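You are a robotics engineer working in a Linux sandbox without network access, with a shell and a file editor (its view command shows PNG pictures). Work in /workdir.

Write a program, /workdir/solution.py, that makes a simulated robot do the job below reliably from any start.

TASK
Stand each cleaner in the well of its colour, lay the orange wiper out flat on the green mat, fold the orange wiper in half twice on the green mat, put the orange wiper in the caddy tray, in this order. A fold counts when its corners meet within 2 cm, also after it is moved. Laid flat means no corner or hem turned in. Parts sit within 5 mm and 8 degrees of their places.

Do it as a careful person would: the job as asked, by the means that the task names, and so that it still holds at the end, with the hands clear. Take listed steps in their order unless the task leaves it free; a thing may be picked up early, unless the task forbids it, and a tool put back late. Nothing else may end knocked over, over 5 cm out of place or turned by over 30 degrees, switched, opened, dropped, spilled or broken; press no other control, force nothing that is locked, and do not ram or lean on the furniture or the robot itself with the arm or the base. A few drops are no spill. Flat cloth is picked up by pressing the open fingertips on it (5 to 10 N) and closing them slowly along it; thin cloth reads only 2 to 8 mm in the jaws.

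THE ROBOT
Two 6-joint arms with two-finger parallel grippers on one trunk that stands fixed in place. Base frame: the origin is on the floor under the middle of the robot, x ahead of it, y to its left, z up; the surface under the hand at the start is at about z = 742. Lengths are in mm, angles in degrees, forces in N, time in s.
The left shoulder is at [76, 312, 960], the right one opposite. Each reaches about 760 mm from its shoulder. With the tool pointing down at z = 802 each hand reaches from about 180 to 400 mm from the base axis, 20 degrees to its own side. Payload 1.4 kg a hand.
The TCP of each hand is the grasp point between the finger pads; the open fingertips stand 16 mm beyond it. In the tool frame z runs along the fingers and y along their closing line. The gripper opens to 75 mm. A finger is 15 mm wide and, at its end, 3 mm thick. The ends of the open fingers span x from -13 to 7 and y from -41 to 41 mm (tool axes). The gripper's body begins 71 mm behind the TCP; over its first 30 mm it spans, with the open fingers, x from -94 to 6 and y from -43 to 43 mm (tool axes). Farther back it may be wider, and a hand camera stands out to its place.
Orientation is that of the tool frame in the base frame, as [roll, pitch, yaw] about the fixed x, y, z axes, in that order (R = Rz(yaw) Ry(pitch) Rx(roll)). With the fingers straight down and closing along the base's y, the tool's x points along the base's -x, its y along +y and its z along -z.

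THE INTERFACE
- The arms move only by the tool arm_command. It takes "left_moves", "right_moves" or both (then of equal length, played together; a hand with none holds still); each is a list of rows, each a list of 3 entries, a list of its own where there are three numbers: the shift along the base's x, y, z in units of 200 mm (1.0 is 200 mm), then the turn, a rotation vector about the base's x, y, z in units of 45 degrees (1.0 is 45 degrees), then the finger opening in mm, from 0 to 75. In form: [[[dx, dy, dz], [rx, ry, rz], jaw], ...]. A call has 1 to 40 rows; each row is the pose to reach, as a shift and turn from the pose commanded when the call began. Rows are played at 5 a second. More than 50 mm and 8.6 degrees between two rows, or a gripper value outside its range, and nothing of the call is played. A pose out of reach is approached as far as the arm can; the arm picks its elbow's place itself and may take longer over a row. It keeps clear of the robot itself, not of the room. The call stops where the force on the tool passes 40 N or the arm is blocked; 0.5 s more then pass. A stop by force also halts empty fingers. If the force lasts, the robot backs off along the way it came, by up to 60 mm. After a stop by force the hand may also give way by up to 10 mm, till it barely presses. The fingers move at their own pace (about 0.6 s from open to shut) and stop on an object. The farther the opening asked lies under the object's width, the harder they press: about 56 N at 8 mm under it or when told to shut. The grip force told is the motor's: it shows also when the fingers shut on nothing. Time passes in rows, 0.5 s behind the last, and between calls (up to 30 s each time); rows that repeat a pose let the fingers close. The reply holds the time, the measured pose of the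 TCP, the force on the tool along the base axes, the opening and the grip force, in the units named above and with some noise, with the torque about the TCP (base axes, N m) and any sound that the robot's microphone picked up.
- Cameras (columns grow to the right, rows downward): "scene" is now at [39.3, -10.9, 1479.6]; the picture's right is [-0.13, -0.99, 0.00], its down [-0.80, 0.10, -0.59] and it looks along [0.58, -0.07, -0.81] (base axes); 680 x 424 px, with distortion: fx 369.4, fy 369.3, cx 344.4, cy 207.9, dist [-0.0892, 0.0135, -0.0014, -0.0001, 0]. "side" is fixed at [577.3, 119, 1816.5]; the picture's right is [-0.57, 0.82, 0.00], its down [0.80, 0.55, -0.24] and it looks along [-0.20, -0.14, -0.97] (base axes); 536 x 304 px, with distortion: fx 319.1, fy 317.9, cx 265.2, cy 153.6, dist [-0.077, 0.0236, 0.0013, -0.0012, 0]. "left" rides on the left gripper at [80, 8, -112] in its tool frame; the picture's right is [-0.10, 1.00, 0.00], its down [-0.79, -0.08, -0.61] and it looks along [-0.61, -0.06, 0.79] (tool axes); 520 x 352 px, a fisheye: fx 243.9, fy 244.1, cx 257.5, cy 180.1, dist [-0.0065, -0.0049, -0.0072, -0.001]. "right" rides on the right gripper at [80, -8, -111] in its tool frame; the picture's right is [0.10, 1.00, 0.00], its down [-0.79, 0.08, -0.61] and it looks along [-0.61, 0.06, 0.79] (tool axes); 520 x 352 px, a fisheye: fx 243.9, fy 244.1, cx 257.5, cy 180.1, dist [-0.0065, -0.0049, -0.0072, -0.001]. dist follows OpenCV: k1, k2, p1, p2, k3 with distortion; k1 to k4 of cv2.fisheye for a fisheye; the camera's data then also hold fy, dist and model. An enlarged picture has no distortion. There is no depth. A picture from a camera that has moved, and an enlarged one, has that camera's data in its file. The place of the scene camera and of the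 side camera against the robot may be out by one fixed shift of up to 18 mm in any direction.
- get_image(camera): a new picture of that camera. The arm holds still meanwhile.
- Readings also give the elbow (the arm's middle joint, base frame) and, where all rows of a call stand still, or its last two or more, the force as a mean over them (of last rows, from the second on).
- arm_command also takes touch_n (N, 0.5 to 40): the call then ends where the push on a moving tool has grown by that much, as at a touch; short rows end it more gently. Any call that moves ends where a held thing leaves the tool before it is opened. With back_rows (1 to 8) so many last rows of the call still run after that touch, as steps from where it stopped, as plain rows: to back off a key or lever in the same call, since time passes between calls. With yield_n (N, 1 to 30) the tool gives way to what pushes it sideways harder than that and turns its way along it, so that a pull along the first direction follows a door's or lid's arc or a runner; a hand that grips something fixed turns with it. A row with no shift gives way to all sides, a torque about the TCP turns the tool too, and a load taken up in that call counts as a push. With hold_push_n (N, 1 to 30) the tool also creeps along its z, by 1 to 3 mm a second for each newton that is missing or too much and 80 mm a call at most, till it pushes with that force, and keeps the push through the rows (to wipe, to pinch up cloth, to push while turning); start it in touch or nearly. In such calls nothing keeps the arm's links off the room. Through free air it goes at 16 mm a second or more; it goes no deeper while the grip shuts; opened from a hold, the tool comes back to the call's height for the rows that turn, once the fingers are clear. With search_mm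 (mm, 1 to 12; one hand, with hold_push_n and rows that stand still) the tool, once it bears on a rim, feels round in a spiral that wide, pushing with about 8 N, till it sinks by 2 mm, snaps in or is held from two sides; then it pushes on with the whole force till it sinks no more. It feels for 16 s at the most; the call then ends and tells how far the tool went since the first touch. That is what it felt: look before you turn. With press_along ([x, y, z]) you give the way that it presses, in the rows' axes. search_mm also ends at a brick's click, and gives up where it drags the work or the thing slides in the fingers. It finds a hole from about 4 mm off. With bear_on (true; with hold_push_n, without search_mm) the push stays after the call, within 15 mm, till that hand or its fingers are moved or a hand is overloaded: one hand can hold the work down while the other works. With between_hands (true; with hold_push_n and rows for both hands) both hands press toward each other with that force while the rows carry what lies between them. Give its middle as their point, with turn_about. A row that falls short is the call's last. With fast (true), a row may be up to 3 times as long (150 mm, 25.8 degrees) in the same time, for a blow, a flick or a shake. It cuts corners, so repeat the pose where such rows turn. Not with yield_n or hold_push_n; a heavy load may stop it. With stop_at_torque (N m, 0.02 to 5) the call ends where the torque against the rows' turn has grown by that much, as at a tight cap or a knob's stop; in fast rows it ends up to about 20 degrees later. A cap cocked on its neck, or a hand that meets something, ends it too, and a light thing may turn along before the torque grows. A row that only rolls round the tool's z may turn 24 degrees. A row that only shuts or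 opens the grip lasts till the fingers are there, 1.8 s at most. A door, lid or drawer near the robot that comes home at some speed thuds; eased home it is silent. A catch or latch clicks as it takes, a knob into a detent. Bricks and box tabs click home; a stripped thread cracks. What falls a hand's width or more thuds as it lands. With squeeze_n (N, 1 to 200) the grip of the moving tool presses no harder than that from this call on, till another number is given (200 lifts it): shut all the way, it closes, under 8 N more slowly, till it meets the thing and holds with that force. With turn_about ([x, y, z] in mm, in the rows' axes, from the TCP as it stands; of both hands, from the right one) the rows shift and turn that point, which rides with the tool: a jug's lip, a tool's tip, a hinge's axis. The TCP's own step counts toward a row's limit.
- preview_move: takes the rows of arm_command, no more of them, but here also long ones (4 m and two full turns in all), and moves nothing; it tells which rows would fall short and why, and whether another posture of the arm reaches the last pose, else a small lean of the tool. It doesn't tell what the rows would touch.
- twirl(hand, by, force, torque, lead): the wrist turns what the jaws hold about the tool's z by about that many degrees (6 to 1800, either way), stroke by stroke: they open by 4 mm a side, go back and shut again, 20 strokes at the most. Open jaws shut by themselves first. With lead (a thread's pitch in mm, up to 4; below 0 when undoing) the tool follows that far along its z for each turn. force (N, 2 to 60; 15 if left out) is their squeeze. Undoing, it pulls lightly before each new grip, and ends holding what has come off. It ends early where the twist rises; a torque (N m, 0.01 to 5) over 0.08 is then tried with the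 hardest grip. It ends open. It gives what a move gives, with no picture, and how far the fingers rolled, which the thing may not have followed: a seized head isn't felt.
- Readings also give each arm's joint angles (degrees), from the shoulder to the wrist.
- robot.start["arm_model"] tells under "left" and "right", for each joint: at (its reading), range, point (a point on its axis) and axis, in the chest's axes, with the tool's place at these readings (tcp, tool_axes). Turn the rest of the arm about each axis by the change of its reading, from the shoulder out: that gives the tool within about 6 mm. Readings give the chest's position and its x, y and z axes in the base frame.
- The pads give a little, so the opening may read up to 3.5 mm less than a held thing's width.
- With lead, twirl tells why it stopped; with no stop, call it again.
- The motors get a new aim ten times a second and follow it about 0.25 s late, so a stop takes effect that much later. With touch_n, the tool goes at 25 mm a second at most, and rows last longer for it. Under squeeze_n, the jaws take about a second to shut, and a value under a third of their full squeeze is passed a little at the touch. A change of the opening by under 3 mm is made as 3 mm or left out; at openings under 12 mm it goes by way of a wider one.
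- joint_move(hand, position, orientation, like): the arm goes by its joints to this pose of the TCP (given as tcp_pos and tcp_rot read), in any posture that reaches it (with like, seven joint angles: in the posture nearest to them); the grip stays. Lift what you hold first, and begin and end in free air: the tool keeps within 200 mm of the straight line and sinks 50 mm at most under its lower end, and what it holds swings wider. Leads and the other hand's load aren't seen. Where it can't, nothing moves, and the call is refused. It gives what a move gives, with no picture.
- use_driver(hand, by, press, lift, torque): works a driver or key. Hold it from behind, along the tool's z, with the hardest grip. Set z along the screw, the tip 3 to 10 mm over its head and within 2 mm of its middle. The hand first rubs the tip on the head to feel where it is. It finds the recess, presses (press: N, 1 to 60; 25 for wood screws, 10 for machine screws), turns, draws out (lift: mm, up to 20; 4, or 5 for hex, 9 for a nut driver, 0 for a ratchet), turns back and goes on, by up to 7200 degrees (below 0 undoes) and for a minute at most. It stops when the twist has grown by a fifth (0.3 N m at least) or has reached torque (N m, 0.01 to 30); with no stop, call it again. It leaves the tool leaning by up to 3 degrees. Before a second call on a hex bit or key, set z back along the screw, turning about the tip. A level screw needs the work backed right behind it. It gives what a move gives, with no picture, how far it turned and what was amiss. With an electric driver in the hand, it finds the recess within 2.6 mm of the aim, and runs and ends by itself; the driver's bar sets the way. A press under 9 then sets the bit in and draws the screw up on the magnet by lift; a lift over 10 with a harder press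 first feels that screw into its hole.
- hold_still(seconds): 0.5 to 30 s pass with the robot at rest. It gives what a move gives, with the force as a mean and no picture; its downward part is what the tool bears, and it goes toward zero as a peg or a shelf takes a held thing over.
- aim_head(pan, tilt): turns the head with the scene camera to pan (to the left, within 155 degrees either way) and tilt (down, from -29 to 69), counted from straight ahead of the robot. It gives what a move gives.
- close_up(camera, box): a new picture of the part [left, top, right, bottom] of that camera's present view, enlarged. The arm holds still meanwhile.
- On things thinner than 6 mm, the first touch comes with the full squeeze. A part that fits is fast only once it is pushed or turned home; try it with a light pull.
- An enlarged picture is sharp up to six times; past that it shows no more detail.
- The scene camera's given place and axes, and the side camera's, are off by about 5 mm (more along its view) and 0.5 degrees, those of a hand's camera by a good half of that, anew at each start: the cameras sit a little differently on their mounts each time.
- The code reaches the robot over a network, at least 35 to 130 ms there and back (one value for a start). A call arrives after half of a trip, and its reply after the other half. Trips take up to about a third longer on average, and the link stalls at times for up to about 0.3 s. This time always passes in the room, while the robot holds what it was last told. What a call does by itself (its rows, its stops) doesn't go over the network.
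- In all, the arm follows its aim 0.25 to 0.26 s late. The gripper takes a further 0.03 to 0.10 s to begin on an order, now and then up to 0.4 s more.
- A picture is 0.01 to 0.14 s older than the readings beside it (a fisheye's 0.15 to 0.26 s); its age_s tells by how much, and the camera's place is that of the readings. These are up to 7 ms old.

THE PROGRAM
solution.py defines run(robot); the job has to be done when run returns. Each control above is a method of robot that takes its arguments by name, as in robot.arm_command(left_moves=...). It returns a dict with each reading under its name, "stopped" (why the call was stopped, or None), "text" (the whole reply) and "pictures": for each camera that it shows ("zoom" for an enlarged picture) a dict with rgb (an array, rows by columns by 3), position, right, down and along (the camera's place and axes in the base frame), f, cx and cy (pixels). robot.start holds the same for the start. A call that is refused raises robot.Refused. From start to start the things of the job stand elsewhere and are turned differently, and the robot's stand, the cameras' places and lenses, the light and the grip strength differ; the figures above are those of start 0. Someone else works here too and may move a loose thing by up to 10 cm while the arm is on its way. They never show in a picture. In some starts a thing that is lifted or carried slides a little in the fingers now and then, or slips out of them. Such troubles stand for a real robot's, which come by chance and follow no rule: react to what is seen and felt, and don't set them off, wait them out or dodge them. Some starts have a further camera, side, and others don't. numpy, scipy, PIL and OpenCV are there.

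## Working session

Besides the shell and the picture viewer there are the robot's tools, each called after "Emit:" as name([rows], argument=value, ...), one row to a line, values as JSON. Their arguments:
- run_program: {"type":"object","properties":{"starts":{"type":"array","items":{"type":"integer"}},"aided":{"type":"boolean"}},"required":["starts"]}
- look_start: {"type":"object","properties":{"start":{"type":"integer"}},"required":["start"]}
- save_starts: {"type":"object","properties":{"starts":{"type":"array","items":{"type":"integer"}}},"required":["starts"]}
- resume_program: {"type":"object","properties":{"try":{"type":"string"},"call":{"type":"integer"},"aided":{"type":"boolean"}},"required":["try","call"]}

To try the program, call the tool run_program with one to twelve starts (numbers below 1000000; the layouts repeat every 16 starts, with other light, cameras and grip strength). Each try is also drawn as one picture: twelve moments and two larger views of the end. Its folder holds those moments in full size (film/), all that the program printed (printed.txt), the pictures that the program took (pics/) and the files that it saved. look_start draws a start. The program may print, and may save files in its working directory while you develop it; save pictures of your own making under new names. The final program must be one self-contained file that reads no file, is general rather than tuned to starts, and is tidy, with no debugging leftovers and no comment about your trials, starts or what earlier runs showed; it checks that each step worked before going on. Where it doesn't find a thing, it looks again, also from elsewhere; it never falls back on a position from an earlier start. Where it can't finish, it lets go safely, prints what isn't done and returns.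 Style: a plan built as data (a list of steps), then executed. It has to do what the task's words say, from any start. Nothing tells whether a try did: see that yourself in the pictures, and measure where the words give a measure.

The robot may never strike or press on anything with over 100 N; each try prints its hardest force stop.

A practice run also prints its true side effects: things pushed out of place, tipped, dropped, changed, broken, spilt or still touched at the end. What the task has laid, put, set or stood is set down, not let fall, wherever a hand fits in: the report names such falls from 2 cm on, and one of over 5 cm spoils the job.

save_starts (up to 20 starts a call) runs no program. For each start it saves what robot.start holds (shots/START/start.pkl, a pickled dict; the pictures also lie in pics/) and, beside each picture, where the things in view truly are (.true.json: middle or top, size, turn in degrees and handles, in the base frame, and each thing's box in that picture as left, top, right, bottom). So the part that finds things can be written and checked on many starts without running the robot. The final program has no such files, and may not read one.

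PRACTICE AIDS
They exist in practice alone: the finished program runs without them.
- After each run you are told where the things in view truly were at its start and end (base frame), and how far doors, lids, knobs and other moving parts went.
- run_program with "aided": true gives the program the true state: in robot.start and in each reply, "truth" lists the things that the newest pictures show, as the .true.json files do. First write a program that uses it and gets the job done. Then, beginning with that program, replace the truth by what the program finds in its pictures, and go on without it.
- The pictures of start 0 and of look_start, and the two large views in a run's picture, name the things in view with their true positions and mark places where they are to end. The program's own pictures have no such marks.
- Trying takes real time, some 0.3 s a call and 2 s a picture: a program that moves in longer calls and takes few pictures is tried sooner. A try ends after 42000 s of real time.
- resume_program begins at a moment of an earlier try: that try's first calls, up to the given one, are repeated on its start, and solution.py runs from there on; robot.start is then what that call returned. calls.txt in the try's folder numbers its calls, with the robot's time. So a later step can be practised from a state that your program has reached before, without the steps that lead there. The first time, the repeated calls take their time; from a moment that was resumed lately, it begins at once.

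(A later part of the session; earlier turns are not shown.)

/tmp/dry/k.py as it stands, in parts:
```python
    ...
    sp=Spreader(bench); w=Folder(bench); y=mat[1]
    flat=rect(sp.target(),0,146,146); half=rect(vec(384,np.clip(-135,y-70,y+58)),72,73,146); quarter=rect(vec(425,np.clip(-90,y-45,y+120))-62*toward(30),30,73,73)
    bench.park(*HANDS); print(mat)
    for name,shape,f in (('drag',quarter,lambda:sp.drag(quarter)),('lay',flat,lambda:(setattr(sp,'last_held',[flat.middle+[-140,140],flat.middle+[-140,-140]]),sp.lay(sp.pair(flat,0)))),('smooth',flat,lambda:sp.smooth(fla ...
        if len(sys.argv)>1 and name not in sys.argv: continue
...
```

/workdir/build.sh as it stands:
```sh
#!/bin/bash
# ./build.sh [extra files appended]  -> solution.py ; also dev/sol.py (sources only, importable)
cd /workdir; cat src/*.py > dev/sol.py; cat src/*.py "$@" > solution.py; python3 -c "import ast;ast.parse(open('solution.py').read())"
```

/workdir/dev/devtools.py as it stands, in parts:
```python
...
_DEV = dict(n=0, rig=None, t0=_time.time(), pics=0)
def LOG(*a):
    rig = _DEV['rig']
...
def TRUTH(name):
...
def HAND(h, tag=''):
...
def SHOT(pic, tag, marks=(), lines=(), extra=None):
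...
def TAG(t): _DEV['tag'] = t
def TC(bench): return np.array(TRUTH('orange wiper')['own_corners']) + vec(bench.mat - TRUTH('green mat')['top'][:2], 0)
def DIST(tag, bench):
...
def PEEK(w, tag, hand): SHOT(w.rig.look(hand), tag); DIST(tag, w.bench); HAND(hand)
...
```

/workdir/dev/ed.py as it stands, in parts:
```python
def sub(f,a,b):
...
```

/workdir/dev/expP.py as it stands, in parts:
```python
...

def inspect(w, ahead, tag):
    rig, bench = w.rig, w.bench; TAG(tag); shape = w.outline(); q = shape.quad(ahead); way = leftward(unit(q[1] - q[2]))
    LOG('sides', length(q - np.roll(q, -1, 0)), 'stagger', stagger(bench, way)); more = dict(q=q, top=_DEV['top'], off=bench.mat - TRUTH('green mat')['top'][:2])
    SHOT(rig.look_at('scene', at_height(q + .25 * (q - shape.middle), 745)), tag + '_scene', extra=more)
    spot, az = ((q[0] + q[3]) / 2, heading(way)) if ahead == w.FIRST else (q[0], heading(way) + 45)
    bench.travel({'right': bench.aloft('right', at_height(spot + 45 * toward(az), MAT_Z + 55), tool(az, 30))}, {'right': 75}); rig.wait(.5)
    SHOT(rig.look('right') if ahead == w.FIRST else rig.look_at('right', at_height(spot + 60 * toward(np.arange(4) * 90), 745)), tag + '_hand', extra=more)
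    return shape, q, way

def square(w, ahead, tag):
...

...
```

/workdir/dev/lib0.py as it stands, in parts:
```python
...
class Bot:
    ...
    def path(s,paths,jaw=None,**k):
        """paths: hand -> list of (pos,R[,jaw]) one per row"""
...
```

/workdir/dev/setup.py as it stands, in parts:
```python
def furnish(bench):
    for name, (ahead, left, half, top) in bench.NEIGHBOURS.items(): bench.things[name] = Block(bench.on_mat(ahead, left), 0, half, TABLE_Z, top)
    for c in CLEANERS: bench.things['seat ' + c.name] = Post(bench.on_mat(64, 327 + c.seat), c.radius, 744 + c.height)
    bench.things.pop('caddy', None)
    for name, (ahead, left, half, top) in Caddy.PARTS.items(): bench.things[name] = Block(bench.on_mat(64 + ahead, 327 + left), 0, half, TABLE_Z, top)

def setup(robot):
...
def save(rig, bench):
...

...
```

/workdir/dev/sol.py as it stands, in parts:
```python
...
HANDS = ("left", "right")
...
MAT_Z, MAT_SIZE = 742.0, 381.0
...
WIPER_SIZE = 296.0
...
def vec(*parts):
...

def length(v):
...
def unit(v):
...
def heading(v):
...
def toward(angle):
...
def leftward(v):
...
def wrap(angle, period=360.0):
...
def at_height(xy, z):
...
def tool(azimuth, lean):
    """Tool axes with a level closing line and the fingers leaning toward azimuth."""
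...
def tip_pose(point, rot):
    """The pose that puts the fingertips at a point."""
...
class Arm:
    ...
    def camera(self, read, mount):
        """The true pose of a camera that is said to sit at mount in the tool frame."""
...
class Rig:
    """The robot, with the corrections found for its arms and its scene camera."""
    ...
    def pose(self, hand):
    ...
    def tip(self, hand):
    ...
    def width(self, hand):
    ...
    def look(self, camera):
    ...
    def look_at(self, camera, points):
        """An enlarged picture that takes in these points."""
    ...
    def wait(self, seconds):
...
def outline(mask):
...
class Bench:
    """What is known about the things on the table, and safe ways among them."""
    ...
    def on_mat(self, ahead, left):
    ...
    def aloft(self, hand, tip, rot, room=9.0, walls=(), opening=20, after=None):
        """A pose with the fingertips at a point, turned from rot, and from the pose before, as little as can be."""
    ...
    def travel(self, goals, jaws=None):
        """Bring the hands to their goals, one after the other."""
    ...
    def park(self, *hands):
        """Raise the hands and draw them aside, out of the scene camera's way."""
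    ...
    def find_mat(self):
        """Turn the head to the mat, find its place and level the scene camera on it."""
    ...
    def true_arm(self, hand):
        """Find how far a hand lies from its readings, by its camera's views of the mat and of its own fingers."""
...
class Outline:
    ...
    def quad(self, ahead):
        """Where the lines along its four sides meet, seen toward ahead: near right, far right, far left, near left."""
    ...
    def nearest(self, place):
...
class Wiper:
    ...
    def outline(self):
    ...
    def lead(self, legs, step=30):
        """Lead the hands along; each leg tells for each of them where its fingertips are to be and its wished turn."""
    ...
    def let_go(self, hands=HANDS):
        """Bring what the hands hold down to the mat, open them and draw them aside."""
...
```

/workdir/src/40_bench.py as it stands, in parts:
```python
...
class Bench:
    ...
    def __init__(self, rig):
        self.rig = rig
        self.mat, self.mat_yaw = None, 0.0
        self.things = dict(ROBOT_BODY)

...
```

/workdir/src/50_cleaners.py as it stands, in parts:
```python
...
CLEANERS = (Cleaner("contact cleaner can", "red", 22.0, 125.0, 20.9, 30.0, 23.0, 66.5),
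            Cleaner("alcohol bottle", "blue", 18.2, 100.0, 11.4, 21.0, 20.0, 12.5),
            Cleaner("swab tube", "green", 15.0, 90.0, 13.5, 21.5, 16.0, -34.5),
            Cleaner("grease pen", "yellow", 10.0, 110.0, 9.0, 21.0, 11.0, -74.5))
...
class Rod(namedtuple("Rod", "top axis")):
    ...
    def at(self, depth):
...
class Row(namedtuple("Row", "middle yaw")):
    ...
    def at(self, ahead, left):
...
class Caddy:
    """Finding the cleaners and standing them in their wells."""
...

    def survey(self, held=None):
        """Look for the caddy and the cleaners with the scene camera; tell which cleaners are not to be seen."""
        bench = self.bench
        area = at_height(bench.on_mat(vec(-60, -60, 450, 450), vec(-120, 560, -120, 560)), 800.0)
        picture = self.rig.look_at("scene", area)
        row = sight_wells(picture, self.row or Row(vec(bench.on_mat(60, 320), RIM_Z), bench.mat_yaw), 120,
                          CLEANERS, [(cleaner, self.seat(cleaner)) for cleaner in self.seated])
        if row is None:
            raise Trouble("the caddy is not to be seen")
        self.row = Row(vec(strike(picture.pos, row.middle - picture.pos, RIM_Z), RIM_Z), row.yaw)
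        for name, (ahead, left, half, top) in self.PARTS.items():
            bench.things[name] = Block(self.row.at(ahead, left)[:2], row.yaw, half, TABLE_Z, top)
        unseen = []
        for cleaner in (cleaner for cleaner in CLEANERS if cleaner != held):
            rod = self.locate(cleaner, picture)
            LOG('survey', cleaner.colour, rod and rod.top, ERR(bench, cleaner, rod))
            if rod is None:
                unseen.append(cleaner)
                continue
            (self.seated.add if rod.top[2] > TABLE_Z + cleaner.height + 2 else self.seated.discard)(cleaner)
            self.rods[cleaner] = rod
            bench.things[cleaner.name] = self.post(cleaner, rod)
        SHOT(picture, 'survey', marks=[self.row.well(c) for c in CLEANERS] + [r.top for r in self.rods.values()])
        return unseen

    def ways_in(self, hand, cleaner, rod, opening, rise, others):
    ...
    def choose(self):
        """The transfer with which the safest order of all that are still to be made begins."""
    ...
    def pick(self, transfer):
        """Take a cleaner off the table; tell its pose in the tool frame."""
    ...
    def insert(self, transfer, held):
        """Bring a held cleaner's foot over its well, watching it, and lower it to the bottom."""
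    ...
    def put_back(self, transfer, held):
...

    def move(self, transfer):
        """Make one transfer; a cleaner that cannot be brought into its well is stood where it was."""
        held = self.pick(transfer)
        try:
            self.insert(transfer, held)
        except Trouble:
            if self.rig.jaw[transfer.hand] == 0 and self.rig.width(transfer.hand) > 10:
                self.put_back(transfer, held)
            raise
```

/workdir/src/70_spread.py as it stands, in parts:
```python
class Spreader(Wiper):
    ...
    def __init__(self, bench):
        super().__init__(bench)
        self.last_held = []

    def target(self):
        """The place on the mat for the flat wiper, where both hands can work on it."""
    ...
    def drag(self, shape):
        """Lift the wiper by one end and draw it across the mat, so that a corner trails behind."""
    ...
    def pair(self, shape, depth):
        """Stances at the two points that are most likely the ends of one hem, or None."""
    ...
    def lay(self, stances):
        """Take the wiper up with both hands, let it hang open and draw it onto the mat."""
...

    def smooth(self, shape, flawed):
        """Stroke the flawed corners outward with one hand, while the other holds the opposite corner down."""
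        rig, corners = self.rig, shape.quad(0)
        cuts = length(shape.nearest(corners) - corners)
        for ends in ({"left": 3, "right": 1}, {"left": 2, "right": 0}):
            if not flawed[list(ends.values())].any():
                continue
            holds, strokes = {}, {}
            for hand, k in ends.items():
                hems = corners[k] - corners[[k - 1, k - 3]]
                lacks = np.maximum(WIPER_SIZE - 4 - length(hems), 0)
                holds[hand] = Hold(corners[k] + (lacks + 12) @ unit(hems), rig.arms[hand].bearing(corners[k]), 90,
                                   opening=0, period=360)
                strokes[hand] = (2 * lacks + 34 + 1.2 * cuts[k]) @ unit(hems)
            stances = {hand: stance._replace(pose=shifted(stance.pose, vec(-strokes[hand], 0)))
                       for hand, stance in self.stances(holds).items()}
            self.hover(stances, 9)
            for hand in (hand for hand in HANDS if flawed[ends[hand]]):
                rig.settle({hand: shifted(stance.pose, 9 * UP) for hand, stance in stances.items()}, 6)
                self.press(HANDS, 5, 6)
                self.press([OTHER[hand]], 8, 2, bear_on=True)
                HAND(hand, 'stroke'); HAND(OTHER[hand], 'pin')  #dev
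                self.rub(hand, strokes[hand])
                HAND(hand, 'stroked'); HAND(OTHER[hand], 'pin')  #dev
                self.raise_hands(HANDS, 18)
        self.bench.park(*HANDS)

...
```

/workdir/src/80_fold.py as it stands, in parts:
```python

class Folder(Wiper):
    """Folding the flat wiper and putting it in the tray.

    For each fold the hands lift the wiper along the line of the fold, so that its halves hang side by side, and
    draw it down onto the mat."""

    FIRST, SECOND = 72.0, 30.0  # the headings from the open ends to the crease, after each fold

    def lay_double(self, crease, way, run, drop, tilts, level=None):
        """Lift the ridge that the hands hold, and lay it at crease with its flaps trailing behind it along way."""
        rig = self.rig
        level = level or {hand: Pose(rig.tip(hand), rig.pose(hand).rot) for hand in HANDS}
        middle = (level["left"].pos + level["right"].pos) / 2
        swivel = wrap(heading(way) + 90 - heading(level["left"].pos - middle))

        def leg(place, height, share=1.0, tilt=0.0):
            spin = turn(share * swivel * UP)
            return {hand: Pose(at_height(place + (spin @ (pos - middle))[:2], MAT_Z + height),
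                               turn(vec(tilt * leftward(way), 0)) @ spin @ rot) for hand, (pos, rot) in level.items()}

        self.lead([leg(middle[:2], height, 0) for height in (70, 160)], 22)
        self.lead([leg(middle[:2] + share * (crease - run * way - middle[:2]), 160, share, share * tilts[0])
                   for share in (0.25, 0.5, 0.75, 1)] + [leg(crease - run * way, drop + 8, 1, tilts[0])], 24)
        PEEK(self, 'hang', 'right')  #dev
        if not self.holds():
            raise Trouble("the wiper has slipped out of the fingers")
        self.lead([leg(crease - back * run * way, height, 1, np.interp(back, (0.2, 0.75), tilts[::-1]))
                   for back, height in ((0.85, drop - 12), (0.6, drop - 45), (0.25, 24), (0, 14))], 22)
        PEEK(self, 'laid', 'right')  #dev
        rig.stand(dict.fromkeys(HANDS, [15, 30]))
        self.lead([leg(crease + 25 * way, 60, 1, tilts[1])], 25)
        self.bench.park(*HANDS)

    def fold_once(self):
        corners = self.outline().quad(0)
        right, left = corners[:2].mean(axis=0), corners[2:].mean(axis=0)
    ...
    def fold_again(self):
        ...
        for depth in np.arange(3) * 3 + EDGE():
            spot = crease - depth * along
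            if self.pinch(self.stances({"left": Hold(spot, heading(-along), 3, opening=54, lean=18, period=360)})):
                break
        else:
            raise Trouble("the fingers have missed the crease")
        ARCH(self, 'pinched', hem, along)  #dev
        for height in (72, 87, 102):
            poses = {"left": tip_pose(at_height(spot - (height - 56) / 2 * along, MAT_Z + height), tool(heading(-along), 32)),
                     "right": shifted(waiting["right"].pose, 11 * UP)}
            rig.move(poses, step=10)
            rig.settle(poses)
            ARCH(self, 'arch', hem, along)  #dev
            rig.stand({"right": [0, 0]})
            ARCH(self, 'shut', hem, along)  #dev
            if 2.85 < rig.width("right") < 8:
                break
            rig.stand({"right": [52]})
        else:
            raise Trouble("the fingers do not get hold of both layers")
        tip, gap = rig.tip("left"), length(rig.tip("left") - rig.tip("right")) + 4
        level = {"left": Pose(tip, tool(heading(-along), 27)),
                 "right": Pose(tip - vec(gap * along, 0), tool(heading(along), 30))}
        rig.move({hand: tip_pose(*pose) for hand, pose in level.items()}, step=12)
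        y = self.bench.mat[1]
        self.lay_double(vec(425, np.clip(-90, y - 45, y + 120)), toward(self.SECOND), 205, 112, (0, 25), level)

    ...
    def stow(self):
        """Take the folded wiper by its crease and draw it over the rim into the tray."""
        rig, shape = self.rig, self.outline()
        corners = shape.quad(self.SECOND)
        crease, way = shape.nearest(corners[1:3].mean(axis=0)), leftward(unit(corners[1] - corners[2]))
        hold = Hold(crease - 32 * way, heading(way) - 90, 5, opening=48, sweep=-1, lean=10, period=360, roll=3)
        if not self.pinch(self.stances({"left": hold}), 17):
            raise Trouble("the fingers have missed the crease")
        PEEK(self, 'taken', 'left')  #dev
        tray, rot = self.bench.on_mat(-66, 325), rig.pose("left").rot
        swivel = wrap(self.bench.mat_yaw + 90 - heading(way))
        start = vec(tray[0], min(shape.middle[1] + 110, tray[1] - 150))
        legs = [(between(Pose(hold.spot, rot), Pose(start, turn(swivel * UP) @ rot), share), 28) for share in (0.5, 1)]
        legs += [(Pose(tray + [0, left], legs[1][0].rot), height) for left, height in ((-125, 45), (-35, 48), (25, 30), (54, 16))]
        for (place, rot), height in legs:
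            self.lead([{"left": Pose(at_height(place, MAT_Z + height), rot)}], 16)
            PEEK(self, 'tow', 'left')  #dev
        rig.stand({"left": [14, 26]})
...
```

View /workdir/v/m.png

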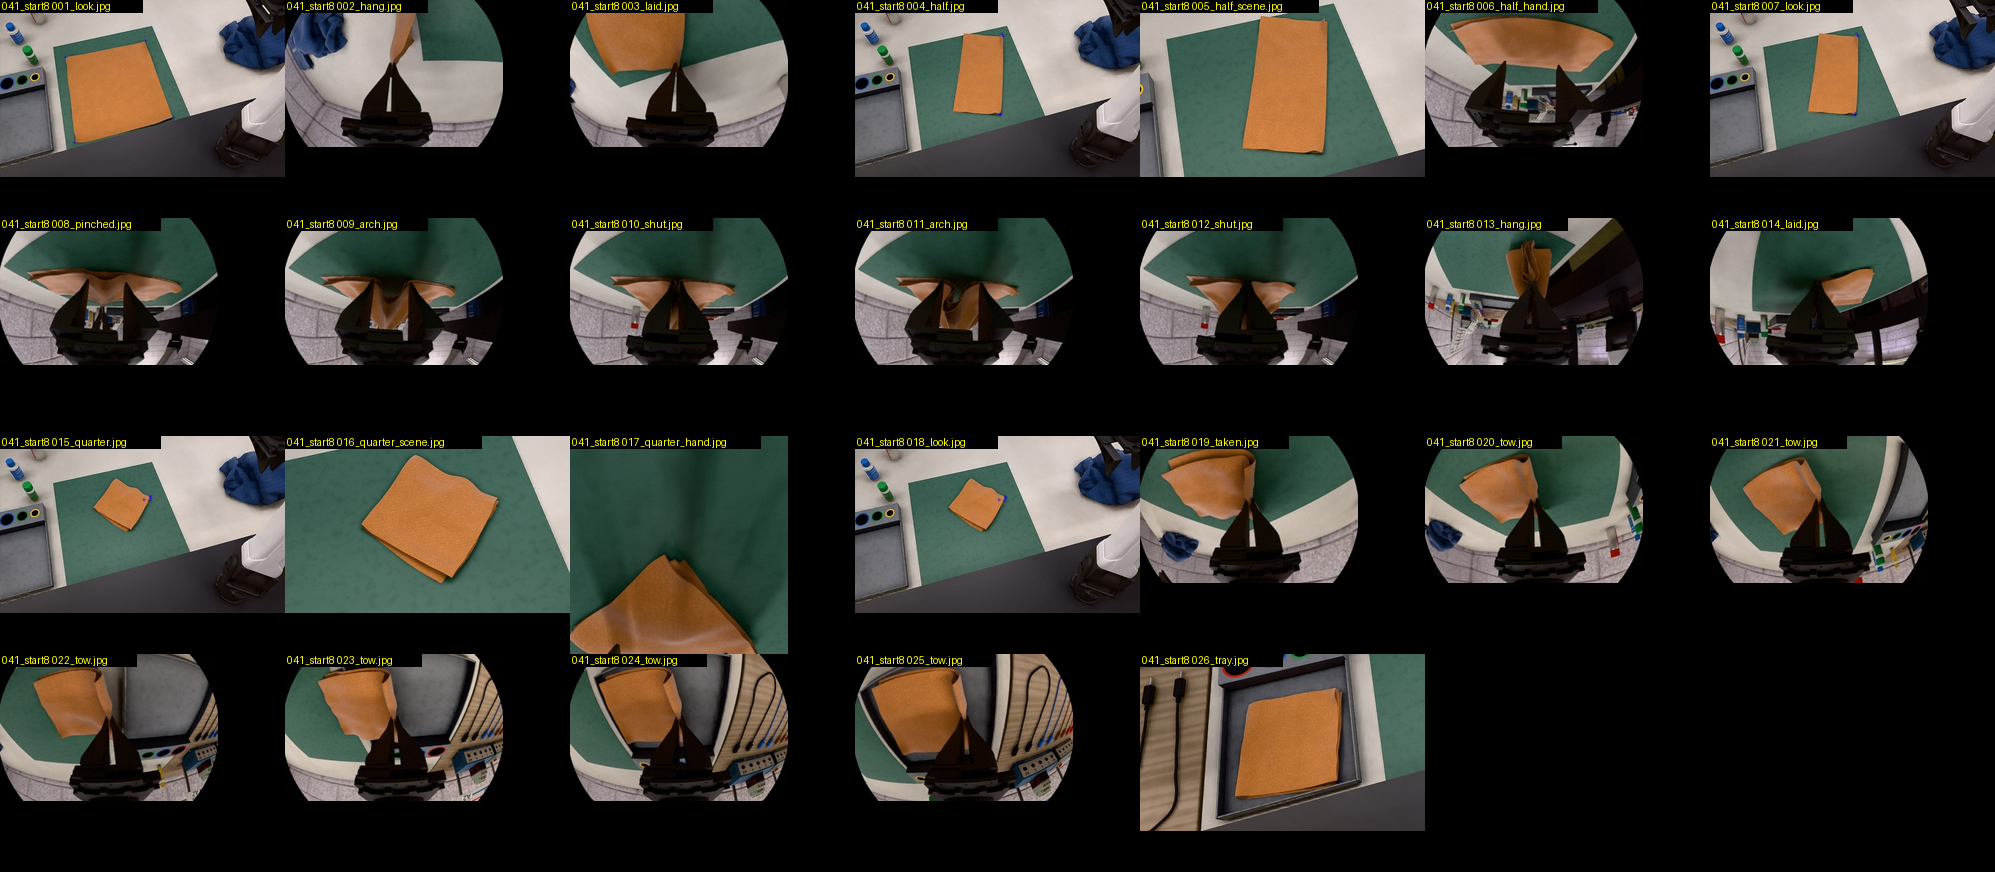

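```bash
cd /workdir && cp src/70_spread.py /tmp/70_with_smooth.py && python - <<'E'
import sys; sys.path.insert(0,'dev')
from ed import *
f='src/70_spread.py'
s=open(f).read()
s=s[:s.index('    def smooth(self')]+'''    def is_flat(self):
        shape = self.outline()
        corners = shape.quad(0)
        hems = np.roll(corners, -1, axis=0) - corners
        LOG('sides', length(hems), 'cuts', length(shape.nearest(corners) - corners))  #dev
        return (shape.share > 0.94 and length(shape.middle - self.target()) < 55 and abs(heading(hems[0] - hems[2])) < 15
                and length(hems).min() > WIPER_SIZE - 13 and length(shape.nearest(corners) - corners).max() < 14)

    def spread(self):
        """Make one move that brings the wiper nearer to lying flat."""
        shape = self.outline()
        stances = self.last_held and self.mishaps < 2 and self.pair(shape, 8 * self.mishaps)
        TAG('lay' if stances else 'drag')  #dev
        self.mishaps += 1
        if stances:
            self.lay(stances)
        else:
            self.drag(shape)
        self.mishaps = 0
'''
s=s.replace('self.last_held = []\n','self.last_held, self.mishaps = [], 0\n')
open(f,'w').write(s)
f='src/80_fold.py'
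sub(f,'class Folder(Wiper)','class Folder(Spreader)')
sub(f,'tilts, level=None):','tilts, level=None, aside=0.0):')
sub(f,'''        PEEK(self, 'laid', 'right')  #dev
''','''        PEEK(self, 'laid', 'right')  #dev
        if aside:
            crease = crease + aside * leftward(way)
            self.lead([leg(crease, 14, 1, tilts[1])], 16)
            PEEK(self, 'aside', 'right')  #dev
        self.last_held = [rig.tip("left")[:2], crease]
''')
sub(f,'vec(425, np.clip(-90, y - 45, y + 120)), toward(self.SECOND), 205, 112, (0, 25), level)','vec(430, np.clip(-105, y - 100, y + 68)), toward(self.SECOND), 205, 112, (0, 25), level, 60)')
f='src/50_cleaners.py'
s=open(f).read()
s=s[:s.index('    def move(self, transfer)')]+'''    def move(self, transfer):
        """Make one transfer; a cleaner that cannot be brought into its well is stood where it was."""
        held = self.pick(transfer)
        try:
            self.insert(transfer, held)
        except Trouble:
            if self.rig.jaw[transfer.hand] == 0 and self.rig.width(transfer.hand) > 10:
                self.put_back(transfer, held)
            raise

    def fill(self):
        """Stand in its well each cleaner that stands elsewhere."""
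        for _ in CLEANERS:
            self.survey()
            if self.seated == set(self.rods):
                return
            transfer = self.choose()
            self.move(transfer)
            self.bench.park(transfer.hand)

    def is_full(self):
        self.survey()
        return len(self.seated) == len(CLEANERS)
'''
s=s.replace('''    def survey(self, held=None):
        """Look for the caddy and the cleaners with the scene camera; tell which cleaners are not to be seen."""''','''    def survey(self):
        """Look for the caddy and the cleaners with the scene camera."""''')
s=s.replace('''        unseen = []
        for cleaner in (cleaner for cleaner in CLEANERS if cleaner != held):''','''        for cleaner in CLEANERS:''')
s=s.replace('''                unseen.append(cleaner)
''','''                self.rods.pop(cleaner, None)
                self.seated.discard(cleaner)
''').replace("        return unseen\n","")
open(f,'w').write(s)
E
cat > dev/expQ.py <<'E'

def stagger(bench, way):
    c = TC(bench)[:, :2] @ way; return c[~_DEV['top']].mean() - c[_DEV['top']].mean()

def inspect(w, ahead, tag):
    rig, bench = w.rig, w.bench; TAG(tag); shape = w.outline(); q = shape.quad(ahead); way = leftward(unit(q[1] - q[2]))
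    LOG('sides', length(q - np.roll(q, -1, 0)), 'stagger', stagger(bench, way)); more = dict(q=q, top=_DEV['top'], off=bench.mat - TRUTH('green mat')['top'][:2])
    SHOT(rig.look_at('scene', at_height(q + .25 * (q - shape.middle), 745)), tag + '_scene', extra=more)
    for k in ((0, 3) if ahead == w.FIRST else (0,)):
        SHOT(rig.look_at('scene', at_height(q[k] + 45 * toward(np.arange(4) * 90), 745)), tag + f'_zoom{k}', extra=more)
    if ahead == w.SECOND:
        spot, az = q[0], heading(way) + 45
        bench.travel({'right': bench.aloft('right', at_height(spot + 35 * toward(az), MAT_Z + 40), tool(az, 45))}, {'right': 75}); rig.wait(.5)
        SHOT(rig.look_at('right', at_height(spot + 50 * toward(np.arange(4) * 90), 750)), tag + '_hand', extra=more); HAND('right'); bench.park('right')
    return shape, q, way

def true_flat(w):
    w.is_flat(); c = TC(w.bench)[:, :2]
    return TRUTH('orange wiper')['lies_open'] >= .97 and length(c - np.roll(c, 1, 0)).min() > 272 and length(c - np.roll(c, 2, 0)).min() > 390

def attempt(w, f):
    try: f(); return True
    except Trouble as e:
        LOG('TROUBLE', e); TAG('trouble')
        for h in HANDS: HAND(h, 'trouble')
        SHOT(w.rig.look('scene'), 'trouble'); w.let_go(); return False

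def cloth(bench, until):
    w = Folder(bench); rig = w.rig
    while rig.state['t'] < until:
        good = 0
        while rig.state['t'] < until:
            attempt(w, w.spread)
            if true_flat(w): LOG('FLAT'); break
            good += TRUTH('orange wiper')['lies_open'] >= .95
            if good >= 3: LOG('NEARLY FLAT'); break
        else: return
        if not attempt(w, w.fold_once): continue
        if not .42 < inspect(w, w.FIRST, 'half')[0].share < .58: continue
        if not attempt(w, w.fold_again): continue
        if not attempt(w, lambda: inspect(w, w.SECOND, 'quarter')): continue
        if rig.state['t'] > until - 220:
            attempt(w, w.stow); SHOT(rig.look_at('scene', at_height(bench.on_mat(-66, 325) + 130 * toward(np.arange(4) * 90), 750)), 'tray', extra=dict(mat=bench.mat)); DIST('tray', bench); return

def run2(robot):
    rig = Rig(robot); bench = Bench(rig); caddy = Caddy(bench)
    bench.park(*HANDS); bench.find_mat(); LOG('mat', bench.mat, bench.mat_yaw, rig.scene_error.pos, TRUTH('green mat')['top'])
    caddy.survey()
    for h in HANDS: bench.true_arm(h)
    save(rig, bench)
    for _ in range(4):
        try: caddy.fill()
        except Trouble as e:
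            LOG('TROUBLE', e); SHOT(rig.look('scene'), 'trouble')
            for h in HANDS: HAND(h, 'trouble'); SHOT(rig.look(h), 'trouble')
            bench.park(*HANDS)
        if caddy.is_full() or caddy.seated == set(caddy.rods): break
    LOG('SEATED', [c.colour for c in caddy.seated], 'row', caddy.row.middle - vec(bench.mat, 0), caddy.row.yaw)
    save(rig, bench); cloth(bench, rig.state['t'] + 700)
E
./build.sh dev/devtools.py dev/setup.py dev/expQ.py; cd /tmp/dry; python - <<'E'
s=open('k.py').read()
s=s.replace("vec(425,np.clip(-90,y-45,y+120))","vec(400,52+np.clip(-105,y-100,y+68))").replace("('smooth',flat,lambda:sp.smooth(flat,np.ones(4,bool))),","").replace("square(","inspect(")
open('k.py','w').write(s)
E
python k.py lay fold2 sq1 sq2 stow
```

```text
(360, -95)
   lay 34 s room/clear/gap/limb/tilt [  8   6  64  15 -50]     
   sq1 0 s room/clear/gap/limb/tilt [99 99 99 99  0]     
   fold2 39 s room/clear/gap/limb/tilt [  9  22  23  56 -36]     
   sq2 7 s room/clear/gap/limb/tilt [ 15  76  99  99 -45]     
   stow 25 s room/clear/gap/limb/tilt [ 15  12  99  99 -10]     
(410, -245)
   lay 36 s room/clear/gap/limb/tilt [  7  16  64  23 -58]     l[ 599  -80 1032]
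   sq1 0 s room/clear/gap/limb/tilt [99 99 99 99  0]     l[ 599  -80 1032]
   fold2 39 s room/clear/gap/limb/tilt [  9   4  15  39 -36]     
   sq2 7 s room/clear/gap/limb/tilt [ 15  76  99  99 -45]     
   stow 25 s room/clear/gap/limb/tilt [  8  17  99  99 -15]     
(360, -245)
   lay 36 s room/clear/gap/limb/tilt [  4   6  64  23 -58]     l[ 599  -80 1032]
   sq1 0 s room/clear/gap/limb/tilt [99 99 99 99  0]     l[ 599  -80 1032]
   fold2 40 s room/clear/gap/limb/tilt [ -5   5  17  39 -36] l[ 405 -120  786]    
   sq2 7 s room/clear/gap/limb/tilt [ 15  76  99  99 -45]     
   stow 25 s room/clear/gap/limb/tilt [  8  12  99  99 -15]     
(360, -45)
   lay 34 s room/clear/gap/limb/tilt [  4   6  64  13 -42]     
   sq1 0 s room/clear/gap/limb/tilt [99 99 99 99  0]     
   fold2 38 s room/clear/gap/limb/tilt [  9  22  23  59 -36]     
   sq2 7 s room/clear/gap/limb/tilt [ 15  57  99  99 -45]     
   stow 25 s room/clear/gap/limb/tilt [ 15  12  99  99 -10]     
(410, -95)
   lay 34 s room/clear/gap/limb/tilt [  7  14  64  16 -50]     
   sq1 0 s room/clear/gap/limb/tilt [99 99 99 99  0]     
   fold2 38 s room/clear/gap/limb/tilt [  9  22  23  56 -36]     
   sq2 7 s room/clear/gap/limb/tilt [ 15  76  99  99 -45]     
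   stow 25 s room/clear/gap/limb/tilt [ 15  17  99  99 -10]     
```

```bash
cd /workdir && python - <<'E'
import sys; sys.path.insert(0,'dev')
from ed import *
f='src/80_fold.py'
sub(f,'''            poses = {"left": tip_pose(at_height(spot - (height - 56) / 2 * along, MAT_Z + height), tool(heading(-along), 32)),
''','''            tip = at_height(spot - (height - 56) / 2 * along, MAT_Z + height)
            poses = {"left": self.bench.aloft("left", tip, tool(heading(-along), 32), room=4, opening=4),
''')
sub(f,'''        tray, rot = self.bench.on_mat(-66, 325), rig.pose("left").rot
        swivel = wrap(self.bench.mat_yaw + 90 - heading(way))
        start = vec(tray[0], min(shape.middle[1] + 110, tray[1] - 150))
''','''        (tray, yaw), rot = self.bench.tray, rig.pose("left").rot
        swivel, across = wrap(yaw + 90 - heading(way)), toward(yaw + 90)
        start = tray + min((shape.middle - tray) @ across + 110, -150) * across
''')
sub(f,'tray + [0, left]','tray + left * across')
sub('src/40_bench.py','self.mat, self.mat_yaw = None, 0.0','self.mat, self.mat_yaw, self.tray = None, 0.0, None')
sub('src/50_cleaners.py','''        for name, (ahead, left, half, top) in self.PARTS.items():''','''        bench.tray = self.row.at(-131, -2)[:2], row.yaw
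        for name, (ahead, left, half, top) in self.PARTS.items():''')
sub('dev/setup.py',"    bench.things.pop('caddy', None)\n","    bench.things.pop('caddy', None); bench.tray = bench.on_mat(-66, 325), 0\n")
E
./build.sh dev/devtools.py dev/setup.py dev/expQ.py; cd /tmp/dry; python k.py fold2 stow
```

```text
(360, -95)
   fold2 39 s room/clear/gap/limb/tilt [  9  22  23  56 -36]     
   stow 25 s room/clear/gap/limb/tilt [ 15  12  99  99 -10]     
(410, -245)
   fold2 39 s room/clear/gap/limb/tilt [  9   7  15  39 -36]     
   stow 25 s room/clear/gap/limb/tilt [  8  17  99  99 -15]     
(360, -245)
   fold2 40 s room/clear/gap/limb/tilt [ -5   9  17  39 -36] l[ 405 -120  786]    
   stow 25 s room/clear/gap/limb/tilt [  8  12  99  99 -15]     
(360, -45)
   fold2 38 s room/clear/gap/limb/tilt [  9  22  23  59 -36]     
   stow 25 s room/clear/gap/limb/tilt [ 15  12  99  99 -10]     
(410, -95)
   fold2 38 s room/clear/gap/limb/tilt [  9  22  23  56 -36]     
   stow 25 s room/clear/gap/limb/tilt [ 15  17  99  99 -10]     
```

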